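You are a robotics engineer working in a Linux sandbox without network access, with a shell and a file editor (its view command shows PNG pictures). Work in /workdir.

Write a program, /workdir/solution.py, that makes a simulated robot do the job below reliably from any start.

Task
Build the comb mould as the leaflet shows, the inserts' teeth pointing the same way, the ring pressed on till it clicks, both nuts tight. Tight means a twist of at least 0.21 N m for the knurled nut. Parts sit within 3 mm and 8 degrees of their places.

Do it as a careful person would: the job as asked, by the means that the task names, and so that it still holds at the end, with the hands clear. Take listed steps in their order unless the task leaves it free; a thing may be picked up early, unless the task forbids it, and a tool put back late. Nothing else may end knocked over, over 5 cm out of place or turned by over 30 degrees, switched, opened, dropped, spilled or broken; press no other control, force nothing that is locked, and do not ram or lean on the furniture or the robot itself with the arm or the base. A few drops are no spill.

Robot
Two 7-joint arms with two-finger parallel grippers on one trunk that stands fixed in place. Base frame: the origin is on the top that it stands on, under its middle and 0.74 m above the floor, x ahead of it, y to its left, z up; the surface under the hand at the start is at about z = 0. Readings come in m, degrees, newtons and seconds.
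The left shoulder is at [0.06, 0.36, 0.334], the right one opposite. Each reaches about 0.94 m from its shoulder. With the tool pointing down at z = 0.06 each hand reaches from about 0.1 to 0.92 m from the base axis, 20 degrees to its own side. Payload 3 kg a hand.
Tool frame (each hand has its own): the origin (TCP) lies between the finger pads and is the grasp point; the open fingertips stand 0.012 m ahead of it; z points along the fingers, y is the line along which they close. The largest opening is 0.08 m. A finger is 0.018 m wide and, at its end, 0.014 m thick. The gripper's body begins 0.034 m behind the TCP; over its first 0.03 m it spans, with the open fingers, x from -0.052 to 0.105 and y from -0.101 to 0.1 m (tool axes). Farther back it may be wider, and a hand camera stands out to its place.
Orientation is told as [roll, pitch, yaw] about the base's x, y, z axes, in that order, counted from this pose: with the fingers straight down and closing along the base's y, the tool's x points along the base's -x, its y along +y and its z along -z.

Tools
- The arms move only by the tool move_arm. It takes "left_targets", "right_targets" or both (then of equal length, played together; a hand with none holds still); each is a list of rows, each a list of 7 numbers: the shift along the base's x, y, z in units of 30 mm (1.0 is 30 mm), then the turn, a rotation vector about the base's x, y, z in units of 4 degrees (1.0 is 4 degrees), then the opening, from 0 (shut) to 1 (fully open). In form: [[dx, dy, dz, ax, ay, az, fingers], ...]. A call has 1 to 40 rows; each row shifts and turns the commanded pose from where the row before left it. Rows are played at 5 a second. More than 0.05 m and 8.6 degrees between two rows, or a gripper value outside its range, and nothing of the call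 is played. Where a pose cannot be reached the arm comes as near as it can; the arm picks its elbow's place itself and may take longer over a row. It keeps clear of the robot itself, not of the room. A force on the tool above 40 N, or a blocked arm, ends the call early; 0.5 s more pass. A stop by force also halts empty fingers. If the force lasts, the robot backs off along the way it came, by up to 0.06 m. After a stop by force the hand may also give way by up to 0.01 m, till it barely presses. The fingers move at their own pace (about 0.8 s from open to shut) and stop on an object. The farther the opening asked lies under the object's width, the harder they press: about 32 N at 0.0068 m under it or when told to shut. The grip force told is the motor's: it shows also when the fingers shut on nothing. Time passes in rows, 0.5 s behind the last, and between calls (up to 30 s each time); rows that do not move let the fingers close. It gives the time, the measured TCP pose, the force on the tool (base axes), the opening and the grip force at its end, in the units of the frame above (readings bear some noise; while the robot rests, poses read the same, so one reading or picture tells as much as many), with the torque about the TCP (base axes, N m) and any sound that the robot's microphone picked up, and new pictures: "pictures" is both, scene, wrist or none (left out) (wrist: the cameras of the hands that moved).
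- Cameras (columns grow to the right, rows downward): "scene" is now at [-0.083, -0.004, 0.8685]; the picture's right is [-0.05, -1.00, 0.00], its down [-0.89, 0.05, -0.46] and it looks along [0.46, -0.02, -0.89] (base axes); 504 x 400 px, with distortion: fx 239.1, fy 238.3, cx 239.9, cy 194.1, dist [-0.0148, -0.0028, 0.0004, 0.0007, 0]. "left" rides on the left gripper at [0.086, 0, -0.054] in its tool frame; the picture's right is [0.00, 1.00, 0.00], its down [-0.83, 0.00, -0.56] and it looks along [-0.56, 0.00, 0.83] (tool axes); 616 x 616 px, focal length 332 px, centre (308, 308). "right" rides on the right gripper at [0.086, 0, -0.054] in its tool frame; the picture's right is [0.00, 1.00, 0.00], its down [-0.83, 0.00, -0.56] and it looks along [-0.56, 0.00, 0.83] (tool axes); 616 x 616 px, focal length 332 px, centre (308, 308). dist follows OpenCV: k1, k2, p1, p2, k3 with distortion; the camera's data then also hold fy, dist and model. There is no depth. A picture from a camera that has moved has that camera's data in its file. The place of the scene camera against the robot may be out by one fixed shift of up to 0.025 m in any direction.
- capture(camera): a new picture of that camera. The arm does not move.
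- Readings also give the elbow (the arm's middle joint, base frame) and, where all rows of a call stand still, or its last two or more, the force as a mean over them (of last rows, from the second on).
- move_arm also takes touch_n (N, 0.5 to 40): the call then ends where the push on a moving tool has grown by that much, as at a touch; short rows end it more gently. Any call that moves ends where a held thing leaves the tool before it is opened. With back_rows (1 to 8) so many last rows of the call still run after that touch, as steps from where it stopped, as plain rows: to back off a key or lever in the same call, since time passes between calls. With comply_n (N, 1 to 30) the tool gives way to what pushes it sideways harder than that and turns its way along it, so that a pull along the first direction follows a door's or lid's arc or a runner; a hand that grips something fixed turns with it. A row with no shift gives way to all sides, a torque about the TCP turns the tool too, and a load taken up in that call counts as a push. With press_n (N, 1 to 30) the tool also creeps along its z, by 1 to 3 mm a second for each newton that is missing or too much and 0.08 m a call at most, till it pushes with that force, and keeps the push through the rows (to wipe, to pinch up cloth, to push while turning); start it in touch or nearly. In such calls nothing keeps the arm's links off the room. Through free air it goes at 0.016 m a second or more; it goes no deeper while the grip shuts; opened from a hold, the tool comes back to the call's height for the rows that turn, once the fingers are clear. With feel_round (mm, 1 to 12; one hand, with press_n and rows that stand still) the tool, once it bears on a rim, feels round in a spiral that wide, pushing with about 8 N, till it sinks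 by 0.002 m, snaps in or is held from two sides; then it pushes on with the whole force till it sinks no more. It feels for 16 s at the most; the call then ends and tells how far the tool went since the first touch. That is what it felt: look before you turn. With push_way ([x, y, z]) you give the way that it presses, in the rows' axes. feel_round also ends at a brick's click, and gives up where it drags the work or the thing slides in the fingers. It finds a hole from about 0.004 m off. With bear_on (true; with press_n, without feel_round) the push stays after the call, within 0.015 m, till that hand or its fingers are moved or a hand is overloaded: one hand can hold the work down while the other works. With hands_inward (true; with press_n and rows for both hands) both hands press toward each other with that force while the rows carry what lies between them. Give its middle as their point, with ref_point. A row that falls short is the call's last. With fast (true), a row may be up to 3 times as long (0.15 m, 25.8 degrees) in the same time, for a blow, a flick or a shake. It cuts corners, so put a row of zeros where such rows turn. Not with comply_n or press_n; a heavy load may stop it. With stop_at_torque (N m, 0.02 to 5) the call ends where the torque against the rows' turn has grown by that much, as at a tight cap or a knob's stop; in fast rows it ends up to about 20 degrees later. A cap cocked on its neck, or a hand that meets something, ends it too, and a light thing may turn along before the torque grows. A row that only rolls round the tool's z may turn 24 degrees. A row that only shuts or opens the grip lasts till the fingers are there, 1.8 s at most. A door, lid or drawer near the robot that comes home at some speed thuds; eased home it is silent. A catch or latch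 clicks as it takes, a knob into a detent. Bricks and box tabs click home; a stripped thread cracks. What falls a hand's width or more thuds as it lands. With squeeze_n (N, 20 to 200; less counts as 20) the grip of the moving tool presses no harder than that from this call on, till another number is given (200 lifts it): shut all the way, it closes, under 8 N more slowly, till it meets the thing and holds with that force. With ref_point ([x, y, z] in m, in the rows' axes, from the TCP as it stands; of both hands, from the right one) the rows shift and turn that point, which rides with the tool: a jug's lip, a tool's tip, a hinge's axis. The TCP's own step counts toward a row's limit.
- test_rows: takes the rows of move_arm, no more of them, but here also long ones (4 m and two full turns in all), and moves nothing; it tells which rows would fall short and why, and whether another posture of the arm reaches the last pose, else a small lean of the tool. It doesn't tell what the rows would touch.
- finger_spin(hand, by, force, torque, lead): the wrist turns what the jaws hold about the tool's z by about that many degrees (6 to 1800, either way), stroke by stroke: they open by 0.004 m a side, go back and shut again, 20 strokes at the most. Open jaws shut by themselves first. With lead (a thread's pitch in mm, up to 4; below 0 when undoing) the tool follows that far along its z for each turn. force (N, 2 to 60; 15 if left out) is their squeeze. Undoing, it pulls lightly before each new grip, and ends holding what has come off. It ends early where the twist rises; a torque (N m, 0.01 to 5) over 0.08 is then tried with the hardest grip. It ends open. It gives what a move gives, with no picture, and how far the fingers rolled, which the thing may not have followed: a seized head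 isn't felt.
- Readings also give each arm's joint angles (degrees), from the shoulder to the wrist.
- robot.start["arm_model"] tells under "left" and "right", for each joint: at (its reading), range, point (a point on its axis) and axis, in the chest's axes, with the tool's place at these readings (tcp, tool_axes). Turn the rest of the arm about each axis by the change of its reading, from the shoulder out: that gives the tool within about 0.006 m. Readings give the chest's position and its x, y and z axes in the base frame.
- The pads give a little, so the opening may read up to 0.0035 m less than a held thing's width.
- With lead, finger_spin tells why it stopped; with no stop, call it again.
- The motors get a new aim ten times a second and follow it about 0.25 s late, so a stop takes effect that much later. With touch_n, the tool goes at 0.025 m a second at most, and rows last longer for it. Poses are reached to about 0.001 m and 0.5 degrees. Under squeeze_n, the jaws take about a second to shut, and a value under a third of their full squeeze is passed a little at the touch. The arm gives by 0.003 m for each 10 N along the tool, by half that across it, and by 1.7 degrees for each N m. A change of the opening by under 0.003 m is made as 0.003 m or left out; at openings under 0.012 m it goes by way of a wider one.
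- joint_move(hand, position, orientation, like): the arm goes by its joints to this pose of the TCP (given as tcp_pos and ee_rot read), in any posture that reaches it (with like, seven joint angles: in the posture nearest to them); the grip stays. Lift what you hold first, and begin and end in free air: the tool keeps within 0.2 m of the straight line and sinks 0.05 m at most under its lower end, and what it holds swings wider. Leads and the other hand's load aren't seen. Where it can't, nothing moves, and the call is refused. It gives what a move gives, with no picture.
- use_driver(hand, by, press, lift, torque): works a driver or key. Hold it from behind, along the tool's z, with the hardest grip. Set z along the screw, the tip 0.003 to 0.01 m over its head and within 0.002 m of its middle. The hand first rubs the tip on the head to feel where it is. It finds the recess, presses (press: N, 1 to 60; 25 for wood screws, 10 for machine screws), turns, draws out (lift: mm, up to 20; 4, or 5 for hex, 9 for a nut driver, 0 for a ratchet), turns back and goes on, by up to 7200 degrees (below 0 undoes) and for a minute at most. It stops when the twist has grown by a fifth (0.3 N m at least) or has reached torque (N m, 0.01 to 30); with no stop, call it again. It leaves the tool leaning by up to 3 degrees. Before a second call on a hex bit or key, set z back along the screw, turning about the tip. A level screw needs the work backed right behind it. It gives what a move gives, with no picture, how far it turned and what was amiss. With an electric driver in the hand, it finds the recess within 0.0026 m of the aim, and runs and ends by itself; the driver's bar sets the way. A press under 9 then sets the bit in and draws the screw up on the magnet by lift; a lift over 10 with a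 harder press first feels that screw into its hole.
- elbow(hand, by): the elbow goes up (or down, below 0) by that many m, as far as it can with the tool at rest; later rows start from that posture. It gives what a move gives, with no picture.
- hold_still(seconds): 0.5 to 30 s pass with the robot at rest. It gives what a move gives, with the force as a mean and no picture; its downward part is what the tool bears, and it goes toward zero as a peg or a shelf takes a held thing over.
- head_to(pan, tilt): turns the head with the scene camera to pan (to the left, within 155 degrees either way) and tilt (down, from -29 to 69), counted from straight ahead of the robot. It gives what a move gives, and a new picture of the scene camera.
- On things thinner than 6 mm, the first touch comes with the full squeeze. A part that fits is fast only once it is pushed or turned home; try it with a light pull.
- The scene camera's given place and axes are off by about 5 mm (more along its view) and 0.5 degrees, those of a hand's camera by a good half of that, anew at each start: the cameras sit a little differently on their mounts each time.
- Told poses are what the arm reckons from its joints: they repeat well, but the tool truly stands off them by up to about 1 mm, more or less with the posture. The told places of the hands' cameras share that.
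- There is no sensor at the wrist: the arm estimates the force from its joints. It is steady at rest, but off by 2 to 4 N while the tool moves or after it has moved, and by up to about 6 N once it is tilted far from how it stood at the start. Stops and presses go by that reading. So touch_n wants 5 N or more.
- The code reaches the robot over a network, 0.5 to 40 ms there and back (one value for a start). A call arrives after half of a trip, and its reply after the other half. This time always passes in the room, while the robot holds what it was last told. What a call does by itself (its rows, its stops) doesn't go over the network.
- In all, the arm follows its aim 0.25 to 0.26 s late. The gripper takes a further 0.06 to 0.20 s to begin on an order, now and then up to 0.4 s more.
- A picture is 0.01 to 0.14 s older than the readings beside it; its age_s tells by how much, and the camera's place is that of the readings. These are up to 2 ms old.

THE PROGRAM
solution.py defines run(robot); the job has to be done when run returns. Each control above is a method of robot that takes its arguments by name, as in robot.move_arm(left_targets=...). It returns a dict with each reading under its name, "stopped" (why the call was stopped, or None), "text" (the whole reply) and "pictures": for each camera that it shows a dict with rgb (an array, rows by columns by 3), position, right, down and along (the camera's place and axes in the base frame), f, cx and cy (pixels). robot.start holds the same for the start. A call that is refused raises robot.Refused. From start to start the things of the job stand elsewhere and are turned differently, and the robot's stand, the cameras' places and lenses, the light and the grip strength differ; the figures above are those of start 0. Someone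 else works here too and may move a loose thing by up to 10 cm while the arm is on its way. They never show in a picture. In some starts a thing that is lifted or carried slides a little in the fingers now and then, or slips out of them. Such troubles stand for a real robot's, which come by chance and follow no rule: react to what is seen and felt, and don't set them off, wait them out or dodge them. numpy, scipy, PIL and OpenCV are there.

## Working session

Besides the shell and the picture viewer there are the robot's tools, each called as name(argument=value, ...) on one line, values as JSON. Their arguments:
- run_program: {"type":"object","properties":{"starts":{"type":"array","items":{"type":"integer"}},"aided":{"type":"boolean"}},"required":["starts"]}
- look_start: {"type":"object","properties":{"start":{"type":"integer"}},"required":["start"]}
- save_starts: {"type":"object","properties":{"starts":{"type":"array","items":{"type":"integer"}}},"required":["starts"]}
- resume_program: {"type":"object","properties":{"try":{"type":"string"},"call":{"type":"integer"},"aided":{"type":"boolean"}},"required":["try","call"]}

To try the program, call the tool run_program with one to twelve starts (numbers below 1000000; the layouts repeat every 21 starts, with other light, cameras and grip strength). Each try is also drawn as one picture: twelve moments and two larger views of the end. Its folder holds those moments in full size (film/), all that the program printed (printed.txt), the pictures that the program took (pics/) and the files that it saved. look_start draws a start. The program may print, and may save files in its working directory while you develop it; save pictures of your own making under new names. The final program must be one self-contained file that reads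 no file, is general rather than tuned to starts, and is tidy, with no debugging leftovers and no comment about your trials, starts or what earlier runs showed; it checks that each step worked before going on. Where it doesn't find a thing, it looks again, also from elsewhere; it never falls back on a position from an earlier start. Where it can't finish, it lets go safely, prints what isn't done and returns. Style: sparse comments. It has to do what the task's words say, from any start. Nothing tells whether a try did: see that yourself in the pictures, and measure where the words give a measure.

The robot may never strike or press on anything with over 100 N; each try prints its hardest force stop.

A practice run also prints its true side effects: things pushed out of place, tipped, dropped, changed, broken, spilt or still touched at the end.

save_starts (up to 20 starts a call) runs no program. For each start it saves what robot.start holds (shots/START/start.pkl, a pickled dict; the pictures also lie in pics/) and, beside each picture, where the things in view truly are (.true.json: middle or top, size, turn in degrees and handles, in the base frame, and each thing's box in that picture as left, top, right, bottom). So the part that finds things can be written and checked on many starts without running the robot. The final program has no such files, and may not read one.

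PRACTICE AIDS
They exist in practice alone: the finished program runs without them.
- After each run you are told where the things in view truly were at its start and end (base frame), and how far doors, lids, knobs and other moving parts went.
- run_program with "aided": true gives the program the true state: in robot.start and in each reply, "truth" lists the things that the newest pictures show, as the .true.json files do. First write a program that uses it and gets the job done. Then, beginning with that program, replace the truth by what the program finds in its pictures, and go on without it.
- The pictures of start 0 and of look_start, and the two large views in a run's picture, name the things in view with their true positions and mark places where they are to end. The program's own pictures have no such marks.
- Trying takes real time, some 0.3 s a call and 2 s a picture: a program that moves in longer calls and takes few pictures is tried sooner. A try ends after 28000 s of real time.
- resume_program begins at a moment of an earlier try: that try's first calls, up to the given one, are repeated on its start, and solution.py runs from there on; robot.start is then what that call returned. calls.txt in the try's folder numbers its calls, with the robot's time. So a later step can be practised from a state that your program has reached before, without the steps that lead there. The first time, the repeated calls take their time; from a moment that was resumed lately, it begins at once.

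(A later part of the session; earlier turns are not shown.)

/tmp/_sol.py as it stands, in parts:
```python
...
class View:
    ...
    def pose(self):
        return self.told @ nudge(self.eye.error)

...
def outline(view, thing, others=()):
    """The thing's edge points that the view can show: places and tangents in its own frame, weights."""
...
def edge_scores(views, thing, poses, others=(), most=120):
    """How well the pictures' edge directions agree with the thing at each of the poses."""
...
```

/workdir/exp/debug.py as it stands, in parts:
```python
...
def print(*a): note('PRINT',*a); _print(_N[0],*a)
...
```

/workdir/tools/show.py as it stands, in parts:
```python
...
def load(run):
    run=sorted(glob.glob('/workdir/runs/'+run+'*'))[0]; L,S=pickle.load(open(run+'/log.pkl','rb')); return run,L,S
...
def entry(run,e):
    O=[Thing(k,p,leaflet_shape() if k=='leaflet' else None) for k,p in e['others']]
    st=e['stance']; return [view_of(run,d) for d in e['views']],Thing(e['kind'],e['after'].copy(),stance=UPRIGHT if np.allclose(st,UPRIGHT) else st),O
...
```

```bash
cd /workdir; f(){ awk -v a=$2 -v b=$3 '$1>=a && $1<=b' runs/030_start$1/notes.txt | cut -c1-150; echo; }; f 46 60 92; f 61 94 124; grep -n "held" runs/030*/notes.txt | awk '{d=$4-$5; if (d<-2||d>1.5) print}' | head; grep -h "stopped" runs/030_start{57,60}/notes.txt | grep -v "twist\|left the tool" | cut -c1-200; grep -i "force" runs/030_start{57,60}/calls.txt | head
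```

```text
66 119s see spacer 0.52 [185.  -19.5  -0.4]
69 124s held 0 24
70 126s PRINT Trying again: the spacer didn't come between the fingers.
71 127s checkpoint spacer
82 146s recognise spacer [('+', 0.91, 0, [220, -81, 0]), ('', 0.36, 89, [222, -84, 0]), ('', 0.33, 89, [263, -131, 0])]
82 146s SEAT False (-385.8 -204.3 -15.6|0.0 -0.0 68.4)
82 146s == spacer ('direct', 'right', 3.0, np.float64(0.0), 28)
90 158s see spacer 0.96 [220.6 -81.9  -0.7]

94 160s base 0.90 (0.1 0.0 -0.1|-0.0 -0.0 -0.0)
94 160s seen 0.94
94 160s SEAT True (0.2 0.3 -0.0|0.2 0.0 0.9)
94 160s checkpoint spacer
94 160s == spacer ('fetch', 'right', 0.9, None, 0)
101 168s see spacer 0.52 [180.7  10.8   0.3]
104 173s held 0 56
105 175s PRINT Trying again: the spacer didn't come between the fingers.
106 176s checkpoint spacer
117 189s recognise spacer [('+', 0.92, 0, [239, -14, 0]), ('', 0.4, 89, [241, -14, 0]), ('', 0.28, 0, [217, -22, 0])]
117 189s SEAT False (-387.0 -42.1 -15.9|0.0 0.0 19.7)
117 189s == spacer ('direct', 'right', 2.9, np.float64(0.0), 27)
124 200s see spacer 0.96 [240.  -14.7  -0.1]

runs/030_start46/notes.txt:18:69 124s held 0 24
runs/030_start61/notes.txt:31:104 173s held 0 56
runs/030_start62/notes.txt:174:481 660s held 19.9 22
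```

```bash
cd /workdir; for s in 57 60; do grep -h " down \| felt\|put down\|press\|shove" runs/030_start$s/notes.txt | cut -c1-100 | tr '\n' ';' | sed 's/  */ /g'; echo; echo; done; awk '$1>=500 && $1<=600' runs/030_start57/notes.txt | grep -v "base 0\|checkpoint" | cut -c1-150; cat tools/show.py | head -40
```

```text
104 162s down [-0.1 0.4 63.1] [-0.7 -0.3 -0.5];105 184s felt [-0.4 -2.2 -0.3] ;142 226s down [ 0.1 0.6 63.8] [-1.8 0.8 1.9];143 232s felt [ 0.7 0.4 -0. ] : it sank and bears again, or is;181 276s down [-0.1 0.2 0.7] [-2.6 -0.2 0.9];216 316s down [ 0.1 0.3 25.8] [-0.5 -1.4 -0.2];217 323s felt [ 1. -1.9 -1.3] : it sank and bears again, or is;251 361s down [-0.1 0.2 17.8] [ 0.7 -0.6 0.5];261 369s == cavity shove;296 423s down [ 0.2 -0. 32.4] [-0.1 -1.1 -3. ];297 428s felt [-0.3 -0.6 0.5] : it sank and bears again, or is;324 464s put down 1.5 [495.7 12.4 0. ];373 536s down [ 0.2 -0.3 0.8] [ 0. -0.8 -1.4];407 576s down [-0.2 0. 0.8] [-0.8 0.3 -2.1];440 613s down [ 0.1 -0. 0.4] [-2.4 -0.7 6.4];474 652s down [-0.3 0.2 1.3] [-1.5 -0.2 1.5];532 719s == top shove;561 784s put down 0.365 [615.8 -66. 0. ];610 857s down [ 0.1 0.2 -0.2] [-0.5 -0.9 2.8];643 895s down [-0.1 0.5 0.3] [-1.6 -0.3 6.6];676 929s down [ 0.5 -0.2 3.4] [ 0.2 -0.1 0.7];677 932s press 14 99.5 0;678 933s press 22 98.5 1;711 967s down [ 0.3 -0.4 7.4] [-2.1 0.2 -0.9];847 1362s down [0.7 0.2 7.5] [-0.2 -1.3 -1.4];

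85 144s down [ 0.5 -0.1 -0.1] [-2.1 -0.2 0.4];116 183s down [ 0.5 -0. 63.6] [ 0.3 1. -0.2];117 204s felt [-0.5 -3.6 0.2] ;155 246s down [ 0.6 -0.2 -0.5] [-2.5 0.8 5. ];189 282s down [-0.2 0.3 17.8] [-0.7 1.5 -0.4];223 320s down [ 0.2 -0.1 17.7] [-1. -0.2 0.5];245 351s put down -0.19 [215.3 55. 0. ];273 387s down [ 0.4 0.1 32.2] [-1.9 1.9 -1.2];274 392s felt [ 0.9 -0.2 0. ] ): it sank and bears again, or i;307 427s down [ 0.3 -0. 0.4] [-4. -0.9 5. ];341 462s down [0.1 0.1 0.1] [-1.3 0.4 1.9];375 503s down [0.3 0.2 0.8] [-2.7 0.8 2.3];409 545s down [ 0.6 -0. 0. ] [0.5 0.7 5.7];445 592s down [ 0.3 -0.1 0.3] [-2.7 -0.6 2.8];478 629s down [ 0. 0.1 -0. ] [-3.4 1. 5.8];503 662s put down -0.731 [ 490.3 -105.1 0. ];528 689s down [-0.2 -0. 3.4] [-0.4 -0.7 1.1];529 692s press 14 99.9 0;530 694s press 22 98.8 1;562 724s down [-0.5 -0.7 7. ] [-2.9 -0.2 0.7];652 1048s put down -0.188 [ 529.6 -105.1 0. ];677 1076s down [ 0.1 -0.1 7.8] [-0.7 0. 0.1];

504 683s grip 0.84 [-0.5  2.   0. ] (-0.7 -0.1 2.1|0.0 -0.3 -0.1)
513 692s grip 0.87 [0. 7. 0.] (-0.1 0.0 6.9|0.0 0.1 0.0)
518 698s stopped joint_move stopped (right hand): the held thing left the tool; the commanded pose is now the measured one
518 698s SOUND ['heard: thud']
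518 698s SLIP at [337.  178.9 188.9] in base [  -0.4 -110.   188.6] 698
518 698s PRINT Trying again: the top slipped out.
532 719s recognise top [('+', 0.97, 0, [337, 177, 0]), ('', 0.93, 180, [337, 177, 0]), ('', 0.38, 0, [333, 240, 0])]
532 719s SEAT False (-1.3 109.5 -64.7|-0.0 0.0 -0.1)
532 719s == top shove
539 747s see top 0.89 [337.7 177.3  -0.4]
544 755s == top ('fetch', 'right', 3.3, None, 0)
553 769s see top 0.94 [319.6 177.1   0.1]
556 774s held 56 56
561 784s put down 0.365 [615.8 -66.    0. ]
563 786s == top ('direct', 'right', 1.9, np.float64(0.0), 0)
570 796s see top 0.93 [616.3 -66.    0.3]
573 801s held 56 56
575 804s stopped joint_move stopped (right hand): the held thing left the tool; the commanded pose is now the measured one
575 804s SLIP at [619.6  12.8  97.7] in base [184.5 160.6  97.4] 804
575 804s PRINT Trying again: the top slipped out.
583 819s recognise top [('+', 0.97, 0, [618, -7, 0]), ('', 0.93, 180, [618, -7, 0]), ('', 0.39, 0, [557, 11, 0])]
583 819s SEAT False (-204.8 -157.8 -64.5|0.0 0.0 68.2)
583 819s == top ('direct', 'left', 2.5, np.float64(0.0), 0)
590 831s see top 0.93 [618.1  -7.7   0.1]
593 836s held 56 56
from dev import *
def load(run):
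    run=sorted(glob.glob('/workdir/runs/'+run+'*'))[0]; L,S=pickle.load(open(run+'/log.pkl','rb')); return run,L,S
def pic_of(run,call):
    calls=[int(l.split()[0]) for l in open(run+'/calls.txt') if 'capture' in l]
    files=[f for f in sorted(glob.glob(run+'/pics/*.png'),key=lambda f:int(f.split('/')[-1].split('_')[0])) if '/000_' not in f]
    return cv2.imread(files[calls.index(call)-len(calls)])[...,::-1]
def view_of(run,d):
    e=Eye(); e.error=d['error'].copy(); e.sighted=e.error.copy(); t=d['told']
    v=View(dict(right=t[:3,0],down=t[:3,1],along=t[:3,2],position=t[:3,3],f=d['focal'][0],fy=d['focal'][1],cx=d['middle'][0]+.5,cy=d['middle'][1]+.5,rgb=pic_of(run,d['call'])),e,d['mount'])
    v.blind=d['blind']; v.call=d['call']; return v
def entry(run,e):
    O=[Thing(k,p,leaflet_shape() if k=='leaflet' else None) for k,p in e['others']]
    st=e['stance']; return [view_of(run,d) for d in e['views']],Thing(e['kind'],e['after'].copy(),stance=UPRIGHT if np.allclose(st,UPRIGHT) else st),O
def sheet(ims,name='a',cols=4):
    ims=list(ims); ims+=[ims[0]*0]*(-len(ims)%cols if len(ims)>cols else 0)
    cv2.imwrite('/workdir/v/%s.jpg'%name,np.vstack([np.hstack(ims[i:i+cols]) for i in range(0,len(ims),cols)])[...,::-1],[1,90])
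if __name__=='__main__':
    run,L,S=load(sys.argv[1]); ims=[]
    for a in sys.argv[2:]:
        c,k,*o=a.split(':'); e=[e for e in L if e['call']==int(c) and e['kind']==k][-1]
        V,t,O=entry(run,e)
        if 'b' in o: t.pose=e['before']
        for v in V if 'a' in o else V[-1:]:
            im=overlay(v,[t],400,others=O); cv2.putText(im,'%s %.2f'%(a,e['rating']),(3,16),0,.55,(255,255,0),2); ims.append(im)
    sheet(ims)
```

```bash
cd /workdir; cat > solution.py <<'EOF'
def run(robot):
    print(robot.start['text'][:700])
EOF
cat > tools/t_last.py <<'EOF'
# edge score of the last close-up view alone, for every pick confirmation
from show import *
import collections
D=collections.defaultdict(list)
for r in sys.argv[1:]:
    run,L,S=load(r)
    for e in L:
        h=e['how']
        if 'spread' in h and 'axes' not in h and h['spread'][0]>.004 and 'reaches' in h:
            V,t,O=entry(run,e); s=[edge_scores([v],t,t.pose[None],O)[0] for v in V]
            D[e['kind']].append((round(float(s[-1]),2),round(float(s[0]),2),round(float(e['rating']),2),len(outline(V[-1],t,O)[0])))
for k,v in D.items(): print(k,len(v),sorted(v)[:4])
EOF
cd tools; python t_last.py 030_start{45,46,54,55,57,58,60,61,62} 029_start{44,48,49,50,51,53}
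```

```text
spacer 37 [(0.0, 1.0, 0.52, 162), (0.14, 1.01, 0.52, 235), (0.86, 0.99, 0.91, 162), (0.9, 1.01, 0.94, 162)]
ejector 15 [(0.74, 0.92, 0.82, 460), (0.79, 0.94, 0.87, 446), (0.84, 0.86, 0.85, 463), (0.84, 0.89, 0.86, 458)]
spring 37 [(-0.02, 0.85, 0.38, 120), (0.65, 0.72, 0.69, 122), (0.66, 0.73, 0.75, 74), (0.66, 0.84, 0.73, 122)]
cavity 20 [(0.85, 0.97, 0.9, 500), (0.86, 0.85, 0.86, 500), (0.86, 0.86, 0.85, 551), (0.86, 0.98, 0.91, 500)]
brass 24 [(0.74, 0.93, 0.82, 253), (0.75, 0.91, 0.82, 253), (0.81, 0.94, 0.83, 253), (0.82, 0.95, 0.87, 253)]
copper 19 [(0.8, 0.94, 0.84, 253), (0.81, 0.9, 0.85, 253), (0.82, 0.94, 0.87, 253), (0.83, 0.88, 0.85, 253)]
bush 35 [(0.65, 0.69, 0.74, 159), (0.65, 0.72, 0.76, 159), (0.65, 0.88, 0.81, 159), (0.65, 0.9, 0.82, 159)]
top 23 [(0.89, 0.89, 0.9, 352), (0.89, 0.93, 0.89, 336), (0.92, 0.93, 0.92, 352), (0.94, 0.95, 0.93, 352)]
sprue 17 [(0.47, 0.64, 0.67, 168), (0.53, 0.72, 0.6, 171), (0.53, 0.73, 0.68, 170), (0.57, 0.69, 0.7, 171)]
ring 19 [(0.55, 0.55, 0.62, 240), (0.68, 0.95, 0.73, 240), (0.7, 0.94, 0.75, 240), (0.74, 0.92, 0.82, 235)]
nut 39 [(0.37, 0.43, 0.5, 173), (0.49, 0.8, 0.73, 160), (0.49, 0.83, 0.75, 146), (0.53, 0.41, 0.62, 173)]
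```

resume_program(try="030_start60", call=117)

```text
start 60: the program ran to its end; ended at 204 s after 0 calls; force stops 0; side effects: cm riser0 is still touched; picture: runs/035_start60/film.png
truly, at the start (base frame, m): mould base middle [0.532, 0.03, 0.049], turned -5.0 degrees; ejector plate middle [0.546, -0.135, 0.024], turned 77.0 degrees; spacer block middle [0.525, 0.166, 0.016], turned 143.0 degrees; return spring middle [0.463, -0.123, 0.011], turned -155.0 degrees; spacer block middle [0.389, 0.06, 0.016], turned 11.0 degrees; return spring middle [0.24, -0.12, 0.011], turned -85.0 degrees; cavity plate middle [0.208, 0.149, 0.008], turned -173.0 degrees; brass comb insert middle [0.367, -0.082, 0.007], turned 128.0 degrees; copper comb insert middle [0.378, 0.137, 0.007], turned 59.0 degrees; guide bush middle [0.614, -0.053, 0.007], turned 123.0 degrees; guide bush middle [0.72, -0.052, 0.007], turned -44.0 degrees; top plate middle [0.771, 0.124, 0.01], turned 5.0 degrees; sprue bush middle [0.688, 0.047, 0.012], turned 155.0 degrees; locating ring middle [0.881, 0.24, 0.006], turned -59.0 degrees; knurled nut middle [0.869, -0.103, 0.008], turned -149.0 degrees; knurled nut middle [0.603, 0.121, 0.008], turned -122.0 degrees
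truly, at the end (base frame, m): mould base middle [0.532, 0.028, 0.049], turned -6.0 degrees; ejector plate middle [0.546, -0.135, 0.024], turned 77.0 degrees; spacer block middle [0.597, 0.022, 0.032], turned -6.0 degrees; return spring middle [0.463, -0.123, 0.011], turned -155.0 degrees; spacer block middle [0.467, 0.035, 0.032], turned -6.0 degrees; return spring middle [0.24, -0.12, 0.011], turned -85.0 degrees; cavity plate middle [0.208, 0.149, 0.008], turned -173.0 degrees; brass comb insert middle [0.367, -0.082, 0.007], turned 128.0 degrees; copper comb insert middle [0.378, 0.137, 0.007], turned 59.0 degrees; guide bush middle [0.614, -0.053, 0.007], turned 123.0 degrees; guide bush middle [0.72, -0.052, 0.007], turned -44.0 degrees; top plate middle [0.771, 0.124, 0.01], turned 5.0 degrees; sprue bush middle [0.688, 0.047, 0.012], turned 155.0 degrees; locating ring middle [0.881, 0.24, 0.006], turned -59.0 degrees; knurled nut middle [0.869, -0.103, 0.008], turned -149.0 degrees; knurled nut middle [0.603, 0.121, 0.008], turned -122.0 degrees
time_s: 204.0
left_tcp_pos: [0.3471, 0.2829, 0.6013]
left_ee_rot: [0.2, 0.0, 0.0]
left_force: [-0.2, 0.6, 0.5]
left_mean force: [-0.17, 0.61, 0.51]
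left_ft_torque: [0.02, -0.04, 0.1]
left_opening: 0.08
left_gripper_force: 0.1
left_joint angles: [15.1, -40.0, 0.0, 115.0, -0.2, 105.1, 15.1]
left_elbow: [-0.075, 0.397, 0.6291]
right_tcp_pos: [0.5982, 0.0355, 0.0477]
right_ee_rot: [-0.5, 28.9, 84.0]
right_force: [10.1, 0.9, 6.8]
right_mean force: [-1.04, 1.55, 5.7]
right_ft_torque: [-0.11, -0.19, -0.01]
right_opening: 0.0238
right_gripper_force: 28.0
right_joint angles: [41.8, 55.9, -0.4, 73.3, -20.0, 73.6, -33.1]
right_elbow: [0.29, -0.1549, 0.4432]
right joints allow a turn about the tool's z
```

```bash
cd /workdir && ls && wc -l src/*
```

```text
exp
pics
runs
shots
solution.py
src
start0
tools
v
   92 src/a_geom.py
  166 src/b_shapes.py
  257 src/c_vision.py
  212 src/d_find.py
  247 src/e_arm.py
  329 src/f_cell.py
  198 src/g_plan.py
   96 src/h_work.py
  336 src/i_do.py
 1933 total
```

```bash
cd /workdir && cat src/a_geom.py src/b_shapes.py src/e_arm.py
```

```text
"""Builds the comb mould: finds the parts with the cameras and stacks them in the leaflet's order."""
import copy
import heapq
import itertools
from collections import namedtuple

import cv2
import numpy as np
from scipy import fft, ndimage
from scipy.linalg import block_diag
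from scipy.spatial.transform import Rotation

MM = 1e-3
HANDS = ("left", "right")
UPRIGHT = np.eye(4)
DOWN = np.diag([-1.0, 1.0, -1.0, 1.0])


# ---------------------------------------------------------------- geometry

def shift(x=0.0, y=0.0, z=0.0):
    T = np.eye(4)
    T[:3, 3] = x, y, z
    return T


def turn(x=0.0, y=0.0, z=0.0):
    T = np.eye(4)
    T[:3, :3] = Rotation.from_rotvec([x, y, z], degrees=True).as_matrix()
    return T


def planar(x, y, yaw=0.0, z=0.0):
    return shift(x, y, z) @ turn(z=yaw)


def up(pose, height):
    return shift(z=height) @ pose


def nudge(v):
    """The pose change for three shifts (m) and a rotation vector (rad)."""
    return shift(*v[:3]) @ turn(*np.degrees(v[3:6]))


def inv(T):
    return np.linalg.inv(T)


def apply(T, points):
    return points @ np.swapaxes(T[..., :3, :3], -1, -2) + T[..., None, :3, 3]


def yaw_of(T):
    return np.degrees(np.arctan2(T[1, 0], T[0, 0]))


def tilt_of(T):
    return np.degrees(np.arccos(np.clip(T[2, 2], -1, 1)))


def rotvec_of(T):
    return Rotation.from_matrix(T[..., :3, :3]).as_rotvec()


def flat(T, z=0.0):
    return planar(T[0, 3], T[1, 3], yaw_of(T), z)


def spun(poses, period, step=30):
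    """The poses, each turned in all the ways that leave a part of that period looking the same."""
    return np.array([pose @ turn(z=yaw) for pose in poses for yaw in np.arange(0, 360, period or step)])


def gap(A, B):
    return float(np.hypot(*(A[:2, 3] - B[:2, 3])))


def wrap(angle, period=360.0):
    return (angle + period / 2) % period - period / 2


def unit(v):
    return v / (np.linalg.norm(v, axis=-1, keepdims=True) + 1e-12)


def grid(*axes):
    return np.stack(np.meshgrid(*axes, indexing="ij"), -1).reshape(-1, len(axes))


def span(a, b, step):
    return np.linspace(a, b, int(np.ceil(np.linalg.norm(np.subtract(b, a)) / step)) + 1)


# ---------------------------------------------------------------- shapes

X, Y, Z = np.eye(3)
CORNERS = grid(*[(-1, 1)] * 3)


def compass(count):
    angles = np.linspace(0, 2 * np.pi, count, endpoint=False)
    return np.column_stack([np.cos(angles), np.sin(angles), 0 * angles])


class Shape:
    """Edges to match in pictures and boxes that take up room; sizes are given in mm.

    An edge point's row holds its place, its tangent, the normals of the two faces that meet there,
    the radius of the rod whose side it is, and its weight. The tilts are those at which the shape can rest.
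    """

    def __init__(self, length, width, height, period=180.0, step=1.5, tilts=(0, 90, 180)):
        self.size = np.array([length, width, height]) * MM
        self.period, self.step, self.tilts = period, step, tilts
        self.round = period == 0
        self.rows, self.boxes = np.zeros((0, 14)), np.zeros((0, 6))
        self.grooves = None

    def edge(self, points, tangents, facing=Z, beside=None, radius=0.0, weight=1.0):
        columns = (points * MM, tangents, facing, facing if beside is None else beside, [radius * MM], [weight])
        rows = [np.broadcast_to(c, (len(points), np.shape(c)[-1])) for c in columns]
        self.rows = np.vstack([self.rows, np.hstack(rows)])
        return self

    def line(self, a, b, **how):
        return self.edge(span(a, b, self.step), unit(np.subtract(b, a)), **how)

    def frame(self, length, width, z, facing=Z, rim=False, corner=3, at=0):
        for out, reach, side in ((X, length, width), (-X, length, width), (Y, width, length), (-Y, width, length)):
            middle, half = out * reach / 2 + (at, 0, z), np.cross(Z, out) * (side / 2 - corner)
            self.line(middle - half, middle + half, facing=facing, beside=out if rim else None)
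        return self

    def circle(self, diameter, z, at=((0, 0),), facing=Z, rim=False, **how):
        out = compass(max(16, int(np.pi * diameter)))
        for x, y in at:
            self.edge(out * diameter / 2 + (x, y, z), np.cross(Z, out), facing, out if rim else None, **how)
        return self

    def bore(self, diameter, high, at=((0, 0),)):
        return self.circle(diameter, high, at).circle(diameter, 0, at, -Z)

    def box(self, length, width, low, high, at=((0, 0),)):
        for x, y in at:
            box = np.array([x, y, (low + high) / 2, length / 2, width / 2, (high - low) / 2])
            self.boxes = np.vstack([self.boxes, box * MM])
        return self

    def slab(self, length, width, height):
        self.box(length, width, 0, height).frame(length, width, height, rim=True).frame(length, width, 0, -Z, True)
        for x, y in grid((-1, 1), (-1, 1)):
            corner = np.array([x * length / 2, y * width / 2, 0])
            self.line(corner + 3 * Z, corner + (height - 3) * Z, facing=x * X, beside=y * Y)
        return self

    def rod(self, diameter, low, high, at=((0, 0),), weight=1.0):
        for (x, y), side in itertools.product(at, (-1, 1)):
            self.line((x, y, low + 1), (x, y, high - 1.5), facing=0 * Z, radius=side * diameter / 2, weight=weight)
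        return self.box(diameter, diameter, low, high, at)

    def rims(self, diameter, low, high):
        return self.circle(diameter, high, rim=True).circle(diameter, low, facing=-Z, rim=True)

    def coil_end(self, diameter, wire, z, facing):
        """A ring of round wire, of which the outline shows."""
        self.circle(diameter, z, facing=facing, rim=True, radius=-facing[2] * wire / 2)
        return self.circle(diameter, z, facing=facing, radius=facing[2] * wire / 2)

    def hull(self):
        outward = CORNERS if not self.round else np.vstack([compass(24) + Z, compass(24) - Z])
        return np.vstack([box[:3] + outward * box[3:] for box in self.boxes])

    def resting(self, rotation):
        """The stance in which the shape, turned like that, rests on a level surface."""
        points = apply(rotation, self.hull())
        middle = (points.min(0) + points.max(0)) / 2
        return shift(-middle[0], -middle[1], -points[:, 2].min()) @ rotation

    def stances(self):
        turns = [turn(y=tilt) for tilt in self.tilts] + [turn(x=90)] * (90 in self.tilts and not self.round)
        return [self.resting(rotation) for rotation in turns]


def pair(x, y=0):
    return (-x, -y), (x, y)


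INSERT_FACE = grid(np.arange(-23.5, 24, 0.7), np.arange(-17.5, 18, 1.4), [14]) * MM


def comb_insert(side, teeth):
    """Half of the comb: the teeth point along -y and the spine is closed towards side * x."""
    s = Shape(50, 38, 14, period=360, step=1.0).slab(49.8, 38, 14)
    s.line((side * 17, 14.5, 14), (-side * 23, 14.5, 14)).line((side * 21, 7, 14), (side * 21, 11, 14))
    x, y, _ = INSERT_FACE.T / MM
    in_tooth = np.any([np.abs(x - middle) < width / 2 for middle, width in teeth], 0) & (y > -15) & (y < 6)
    s.grooves = in_tooth | ((np.abs(y - 10.3) < 4.2) & (side * x < 21))
    return s


STUD, RETURN_PIN, EJECTOR_PIN = 66, 38, 16
SHAPES = {
    "base": Shape(190, 90, 97, step=2.0, tilts=(0,)).box(190, 90, 0, 16).frame(189.2, 89.2, 15.3, corner=5)
    .rod(7.8, 16, 97, pair(STUD)).circle(5.8, 97, pair(STUD)).circle(4, 25, pair(0, 15))
    .circle(3, 23, pair(STUD, 19) + pair(STUD, -19)).box(5, 35, 16, 23, pair(STUD) + ((0, 0),)),
    "spacer": Shape(24, 56, 32, tilts=(0, 90)).slab(24, 56, 32).bore(9.2, 32).bore(6.1, 32, pair(0, 19)),
    "ejector": Shape(100, 50, 48).slab(100, 50, 10).bore(6.8, 10, pair(0, 15)).circle(6, 39, pair(RETURN_PIN))
    .rod(7.9, 10, 39, pair(RETURN_PIN), 0.5).rod(4.8, 10, 48, pair(EJECTOR_PIN), 0.5),
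    "spring": Shape(16, 16, 22, 0, tilts=(0, 90)).rod(15.5, 0, 22, weight=0.5)
    .coil_end(12.6, 3.2, 20.4, Z).coil_end(12.6, 3.2, 1.6, -Z),
    "cavity": Shape(160, 56, 16, step=2.0).slab(160, 56, 16).frame(101, 38.8, 16, corner=1).bore(8.8, 16, pair(STUD))
    .bore(9.4, 10, pair(RETURN_PIN)).bore(6.2, 10, pair(EJECTOR_PIN)),
    "brass": comb_insert(-1, [(-12.5 + 6.96 * i, 2.8) for i in range(6)]),
    "copper": comb_insert(1, [(-22.45 + 3.61 * i, 1.4) for i in range(12)]),
    "bush": Shape(16, 16, 14, 0, tilts=(0, 90)).rod(15.9, 0, 14).rims(16, 1, 13).bore(13.8, 14).bore(8.6, 14),
    "top": Shape(160, 56, 20, step=2.0).slab(160, 56, 20).bore(16.8, 20, pair(STUD)).circle(12.8, 20),
    "sprue": Shape(22, 22, 23, 0, tilts=(0, 63, 90, 129, 180)).rod(22, 11, 19).rims(22, 11, 18).rod(11, 0, 11)
    .circle(10.5, 0, facing=-Z, rim=True).box(14, 14, 19, 23).circle(14, 22.7, rim=True).circle(2.1, 21, weight=0.5),
    "ring": Shape(42, 42, 12, 0).rod(42, 0, 12).rims(41.4, 0.2, 11.7).circle(15.3, 12).circle(23, 0, facing=-Z),
    "nut": Shape(30, 30, 16, 0).rod(29.6, 5, 16).rims(29.7, 4.8, 16).bore(8.5, 16).box(20, 20, 0, 5)
    .circle(20, 0, facing=-Z, rim=True),
    "stand": Shape(36, 36, 14, 90, tilts=(0,)).slab(36, 36, 14).circle(14, 14),
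}


def leaflet_point(u, v):
    """A place on the leaflet's face in mm: u to the right of its middle, v up from its foot."""
    return np.array([u, -93 + 0.472 * v, 3 + 0.882 * v])


def leaflet_shape():
    s = Shape(420, 193, 265, period=360, step=10)
    for left, right, low, high in ((-210, 210, 0, 297), (48, 193, 11, 82)):
        corners = [leaflet_point(*c) for c in ((left, low), (right, low), (right, high), (left, high))]
        for a, b in zip(corners, np.roll(corners, 1, 0)):
            s.line(a, b, facing=(0, -0.882, 0.472))
    for v in range(0, 297, 33):
        _, y, z = leaflet_point(0, v + 33)
        s.box(420, 93 - y, z - 29, z, [(0, (93 + y) / 2 + 2)])
    return s


def tape_shape():
    s = Shape(792, 292, 0, step=8)
    for x, less in itertools.product((-252, 252), (0, 24)):
        s.frame(288 - less, 292 - less, 0, corner=12, at=x)
    return s


def fingers_shape():
    """The edges of the open fingers that their own camera sees, in the tool frame."""
    s = Shape(18, 120, 40, period=360, step=1.0)
    ends = (((9, 49.1, -4), (9, 49.1, 9)), ((9, 54.1, -4), (9, 54.1, 9)), ((9, 41, 10.1), (9, 53, 10.1)),
            ((9, 48.6, -6), (9, 57, -19)), ((9, 56, -6), (9, 61, -13.2)), ((8, 48, -5.2), (-8, 48, -5.2)))
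    for side, line in itertools.product((-1, 1), ends):
        s.line(*np.multiply(line, (1, side, 1)) - (0, 0, 0.8), facing=X)
    return s


# ---------------------------------------------------------------- the robot's own shape

def hand_boxes(opening):
    """Pads, knuckles, palm, rear box, camera and its bracket, as (pose, half sizes) in the tool frame."""
    y = opening / 2 / MM
    boxes = [((0, s * (y + 7.2), 3), (9, 7.2, 9), 0) for s in (-1, 1)]
    boxes += [((0, s * (y + 15), -21), (11, 12, 15), 0) for s in (-1, 1)]
    boxes += [((0, 0, -74), (24, 102, 39), 0), ((-36, 0, -64), (16, 17, 18), 0),
              ((94, 0, -68), (14, 16, 14), -34), ((56, 0, -86), (30, 10, 6), -21)]
    return [(shift(*np.multiply(c, MM)) @ turn(y=pitch), np.multiply(half, MM)) for c, half, pitch in boxes]


def box_distance(T, half, points):
    """From boxes at the poses T (B, 4, 4) to the points (N, 3)."""
    d = np.abs((points - T[:, None, :3, 3]) @ T[:, :3, :3]) - half
    return np.linalg.norm(np.maximum(d, 0), axis=2) + np.minimum(d.max(2), 0)


def segment_distance(a, b, points):
    ab, ap = (b - a)[:, None], points - a[:, None]
    t = np.clip((ap * ab).sum(2) / ((ab * ab).sum(2) + 1e-12), 0, 1)
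    return np.linalg.norm(ap - t[..., None] * ab, axis=2)


def beads(a, b, radius, step=None):
    points = span(a, b, step or 0.7 * radius)
    return np.column_stack([points, np.full(len(points), radius)])


def box_beads(T, half, step):
    """Points on the top and the sides of a box, as spheres of no size."""
    points = grid(*(span(-h, h, step) for h in half))
    shell = ((np.abs(points) > half - 1e-6) & (np.sign(points) * T[2, :3] > -0.5)).any(1)
    return np.column_stack([apply(T, points[shell]), np.zeros(shell.sum())])


def thing_beads(thing):
    shape = thing.shape
    if thing.kind == "leaflet":
        points = shape.rows[:, :3]
    elif shape.round:
        rim = shape.hull()[::2]
        points = np.vstack([rim, rim[::2] * (0.4, 0.4, 1), (rim + np.roll(rim, 12, 0))[:12] / 2])
    else:
        return np.vstack([box_beads(T, half, 0.008) for T, half in thing.blocks()])
    return np.column_stack([apply(thing.pose, points), np.zeros(len(points))])


POST = np.vstack([beads((0, 0, 0), (0, 0, 0.035), 0.053, 0.012), beads((0, 0, 0.06), (0, 0, 0.08), 0.045),
                  beads((-0.07, 0, 0.105), (0.06, 0, 0.105), 0.026, 0.01),
                  beads((0.01, 0, 0.11), (-0.2, 0, 0.87), 0.033), [[-0.12, 0, 0.88, 0.1]]])
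# Convex solids as rows (outward normal, offset): wall, window frame and sill on the bench; the leaflet on its stand.
WALLS = [[(0, -1, 0, 0.5)], [(0, -1, 0, 0.465), (-1, 0, 0, -0.37)], [(0, -1, 0, 0.395), (-1, 0, 0, -0.37), (0, 0, 1, -0.19)]]
EASEL = [(0, -0.882, 0.472, -0.0835), (1, 0, 0, -0.21), (-1, 0, 0, -0.21), (0, 1, 0, -0.097), (0, 0, 1, -0.266)]
PARK = np.radians([0, -40, 0, 115, 0, 105, 0])


class Chain:
    """One arm's kinematics, for many postures at once; angles in radians."""

    def __init__(self, model, chest):
        self.at = np.radians(model["at"])
        self.low, self.high = (np.radians(model["range"]) + np.radians([4, -4])).T
        self.low[3] = np.radians(33)
        frames = []
        for point, axis in zip(model["point"], unit(np.array(model["axis"]))):
            x = unit(np.cross(axis, np.eye(3)[np.abs(axis).argmin()]))
            frames.append(shift(*point))
            frames[-1][:3, :3] = np.column_stack([x, np.cross(axis, x), axis])
        frames.append(shift(*model["tcp"]))
        frames[-1][:3, :3] = Rotation.from_matrix(np.transpose(model["tool_axes"])).as_matrix()
        self.links = [chest @ frames[0]] + [inv(a) @ b for a, b in zip(frames, frames[1:])]
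        self.shoulder, self.sense = self.links[0][:3, 3], np.sign(self.links[0][2, 2])
        x, y, _ = self.shoulder
        self.pedestal = np.vstack([beads((x, y, 0), (x, y, 0.13), 0.099, 0.03), beads((x, y, 0.15), (x, y, 0.3), 0.087)]
                                  + [beads((x - 0.01, y + s, 0.01), (x - 0.12, y + s, 0.03), 0.07) for s in (-0.04, 0.04)])
        self.bad_postures = np.zeros((0, 7))

    def shun(self, q):
        self.bad_postures = np.vstack([self.bad_postures, q])

    def shunned(self, q):
        """Which postures are close to one that has led to trouble."""
        return (np.abs(np.atleast_2d(q)[:, None] - self.bad_postures).max(2) < 0.12).any(1)

    def frames(self, q):
        angle = np.atleast_2d(q) - self.at
        spin = np.tile(np.eye(4), (len(angle), 7, 1, 1))
        spin[..., 0, 0] = spin[..., 1, 1] = np.cos(angle)
        spin[..., 1, 0], spin[..., 0, 1] = np.sin(angle), -np.sin(angle)
        T, out = np.eye(4), []
        for j in range(7):
            T = T @ self.links[j] @ spin[:, j]
            out.append(T)
        return np.stack(out + [T @ self.links[7]], 1)

    def tool(self, q):
        return self.frames(q)[:, 7]

    def solve(self, goals, seed=None):
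        """Postures for the tool poses, with the elbow upright or as in the seed, and which of them are valid."""
        if seed is None:
            away = goals[:, :2, 3] - self.shoulder[:2]
            heading = np.arctan2(away[:, 1], away[:, 0])
            yaw = np.arctan2(-goals[:, 0, 1], goals[:, 1, 1])
            q = np.tile(np.radians([0, 20, 0, 125, 0, 35, 0]), (len(goals), 1))
            q[:, 0], q[:, 6] = self.sense * heading, self.sense * (heading - yaw)
        else:
            q = np.array(np.broadcast_to(seed, (len(goals), 7)))
        swivel = q[:, 2].copy()
        for i in range(26):
            F = self.frames(q)
            error = np.hstack([goals[:, :3, 3] - F[:, 7, :3, 3],
                               0.3 * rotvec_of(goals[:, :3, :3] @ F[:, 7, :3, :3].transpose(0, 2, 1))])
            axes = F[:, :7, :3, 2]
            J = np.concatenate([np.cross(axes, F[:, 7:, :3, 3] - F[:, :7, :3, 3]), 0.3 * axes], 2)
            hold = np.array([0, 0, 4e-3, 0, 3e-4, 0, 0]) * (i < 18)
            wish = np.zeros_like(q)
            wish[:, 2], wish[:, 4] = swivel - q[:, 2], -q[:, 4]
            step = np.linalg.solve(J @ J.transpose(0, 2, 1) + np.diag(hold + 2e-4),
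                                   J @ error[..., None] + (hold * wish)[..., None])[..., 0]
            q += step / np.maximum(1, np.abs(step).max(1, keepdims=True) / 0.4)
            q[:, :6] = np.clip(q[:, :6], self.low[:6], self.high[:6])
        if seed is None:
            middle = (self.low[6] + self.high[6]) / 2
            q[:, 6] = middle + wrap(q[:, 6] - middle, 2 * np.pi)
        return q, (np.linalg.norm(error, axis=1) < 1e-3) & (q[:, 6] > self.low[6]) & (q[:, 6] < self.high[6])

    @staticmethod
    def capsules(F):
        """Ends and radius of: shoulder, upper arm, elbow, forearm, wrist."""
        shoulder, upper, elbow, wrist, tool = (F[:, j, :3, 3] for j in (1, 2, 3, 5, 7))
        a2, a4, a5, a6, z = (F[:, j, :3, 2] for j in (1, 3, 4, 5, 7))
        back = a5 * np.sign(((elbow - wrist) * a5).sum(1, keepdims=True))
        return [(shoulder - 0.06 * a2, shoulder + 0.06 * a2, 0.068), (shoulder, upper, 0.06), (upper, elbow, 0.06),
                (elbow - 0.05 * a4, elbow + 0.05 * a4, 0.06), (wrist + 0.36 * back, wrist, 0.058),
                *[(wrist + 0.2 * back + s * 0.03 * a6, wrist + s * 0.07 * a6, 0.05) for s in (-1, 1)],
                (wrist, tool - 0.207 * z, 0.055), (tool - 0.155 * z, tool - 0.25 * z, 0.05),
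                (tool - 0.14 * z, tool - 0.14 * z - 0.045 * (F[:, 7, :3, 0] + F[:, 7, :3, 1]), 0.028)]

    def beads(self, q):
        F = self.frames(q)
        parts = [beads(a[0], b[0], r + 0.012) for a, b, r in self.capsules(F)]
        hand = [(-0.085, 0.085, 0, -0.07, 0.045), (-0.045, 0.045, 0, -0.01, 0.03), (0, 0, 0.09, -0.07, 0.03)]
        parts += [beads(*apply(F[0, 7], np.array([[x, y0, z], [x, y1, z]])), r) for y0, y1, x, z, r in hand]
        return np.vstack([self.pedestal, *parts])


class Space:
    """What one arm has to keep clear of."""

    def __init__(self, chain, solids, cloud, floor):
        self.chain, self.solids, self.cloud, self.floor = chain, solids, cloud, floor

    def near(self, places, radius, cloud):
        low, high = places.min(0) - radius - 0.06, places.max(0) + radius + 0.06
        return cloud[((cloud[:, :3] + cloud[:, 3:] > low) & (cloud[:, :3] - cloud[:, 3:] < high)).all(1)]

    def from_solids(self, points):
        return np.min([(points @ planes[:, :3].T + planes[:, 3]).max(-1) for planes in self.solids], (0, -1))

    def hand_room(self, tools, boxes, floor=True):
        """Least distance, up to 0.06 m, from the boxes that ride with the tool to anything."""
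        room = np.full(len(tools), 0.06)
        everything = np.vstack([self.cloud, self.chain.pedestal])
        for local, half in boxes:
            T = tools @ local
            corners = apply(T, CORNERS * half)
            room = np.minimum(room, self.from_solids(corners))
            if floor:
                room = np.minimum(room, corners[..., 2].min(1) - self.floor)
            cloud = self.near(corners.reshape(-1, 3), 0, everything)
            if len(cloud):
                room = np.minimum(room, (box_distance(T, half, cloud[:, :3]) - cloud[:, 3]).min(1))
        return room

    def link_room(self, F):
        room = np.full(len(F), 0.06)
        for k, (a, b, radius) in list(enumerate(self.chain.capsules(F)))[2:]:
            ends = np.stack([a, b], 1)
            room = np.minimum(room, self.from_solids(ends) - radius)
            cloud = np.vstack([self.cloud, self.chain.pedestal]) if k > 6 else self.cloud
            cloud = self.near(ends.reshape(-1, 3), radius, cloud)
            if len(cloud):
                room = np.minimum(room, (segment_distance(a, b, cloud[:, :3]) - cloud[:, 3]).min(1) - radius)
        return room

    def room(self, q, boxes):
        F = self.chain.frames(q)
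        room = np.concatenate([np.minimum(self.hand_room(f[:, 7], boxes), self.link_room(f))
                               for f in np.split(F, range(24, len(F), 24))])
        return np.where(self.chain.shunned(q), np.minimum(room, 0.004), room)

    def edge_free(self, a, b, boxes, margin, ends):
        """Is the straight way between two postures clear? Close to the route's ends it may be as tight as they are."""
        q = np.linspace(a, b, int(np.abs(b - a) @ (0.6, 0.6, 0.3, 0.4, 0.2, 0.2, 0.12) / 0.02) + 3)
        need = np.full(len(q), margin)
        for end, room in ends:
            need = np.minimum(need, room - 0.002 + 0.04 * np.maximum(np.abs(q - end).max(1) - 0.05, 0))
        return bool((self.room(q, boxes) >= need).all())

    def route(self, start, goal, boxes, margin, low=False):
        """Postures that lead from start to goal, found in a lazily checked road map."""
        chain = self.chain
        ends = list(zip((start, goal), self.room(np.array([start, goal]), boxes)))
        if ends[1][1] < -0.002:
            return None
        if self.edge_free(start, goal, boxes, margin, ends):
            return [goal]
        rng = np.random.default_rng(0)
        for scatter in (0.0, 0.1, 0.25):
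            t, rise, sideways = grid(np.linspace(0, 1, 5), (0.03, 0.06, 0.1, 0.16, 0.24, 0.34), (0, 1)).T
            seeds = start + t[:, None] * (goal - start)
            poses = chain.tool(seeds)
            inward = unit(np.array([0.45, 0.0]) - poses[:, :2, 3])
            poses[:, :2, 3] += sideways[:, None] * (0.08 * inward + scatter * rng.normal(size=inward.shape))
            poses[:, 2, 3] += rise
            nodes, valid = chain.solve(poses, seeds)
            nodes = nodes[valid]
            nodes = np.vstack([start, goal, nodes[self.room(nodes, boxes) > margin]]) if len(nodes) else [start, goal]
            way = self.cheapest(np.array(nodes), lambda a, b: self.edge_free(a, b, boxes, margin, ends), low)
            if way:
                return way
        return None

    def cheapest(self, nodes, free, low):
        height = self.chain.tool(nodes)[:, 2, 3]
        cost = np.linalg.norm((nodes[:, None] - nodes) * (1, 1, 1, 1, 0.5, 0.5, 0.3), axis=2) + 0.15
        cost *= 1 + 6 * low * (height[:, None] + height)
        reached, queue = {}, [(0.0, 0.0, 0, 0)]
        for _ in range(400):
            while queue and queue[0][2] in reached:
                heapq.heappop(queue)
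            if not queue:
                return None
            _, so_far, node, before = heapq.heappop(queue)
            if node and not free(nodes[before], nodes[node]):
                continue
            reached[node] = reached[before] + [nodes[node]] if node else []
            if node == 1:
                return reached[1]
            for k in set(range(len(nodes))) - set(reached):
                total = so_far + cost[node, k]
                heapq.heappush(queue, (total + 1.5 * cost[k, 1] * (k != 1), total, k, node))
        return None
```

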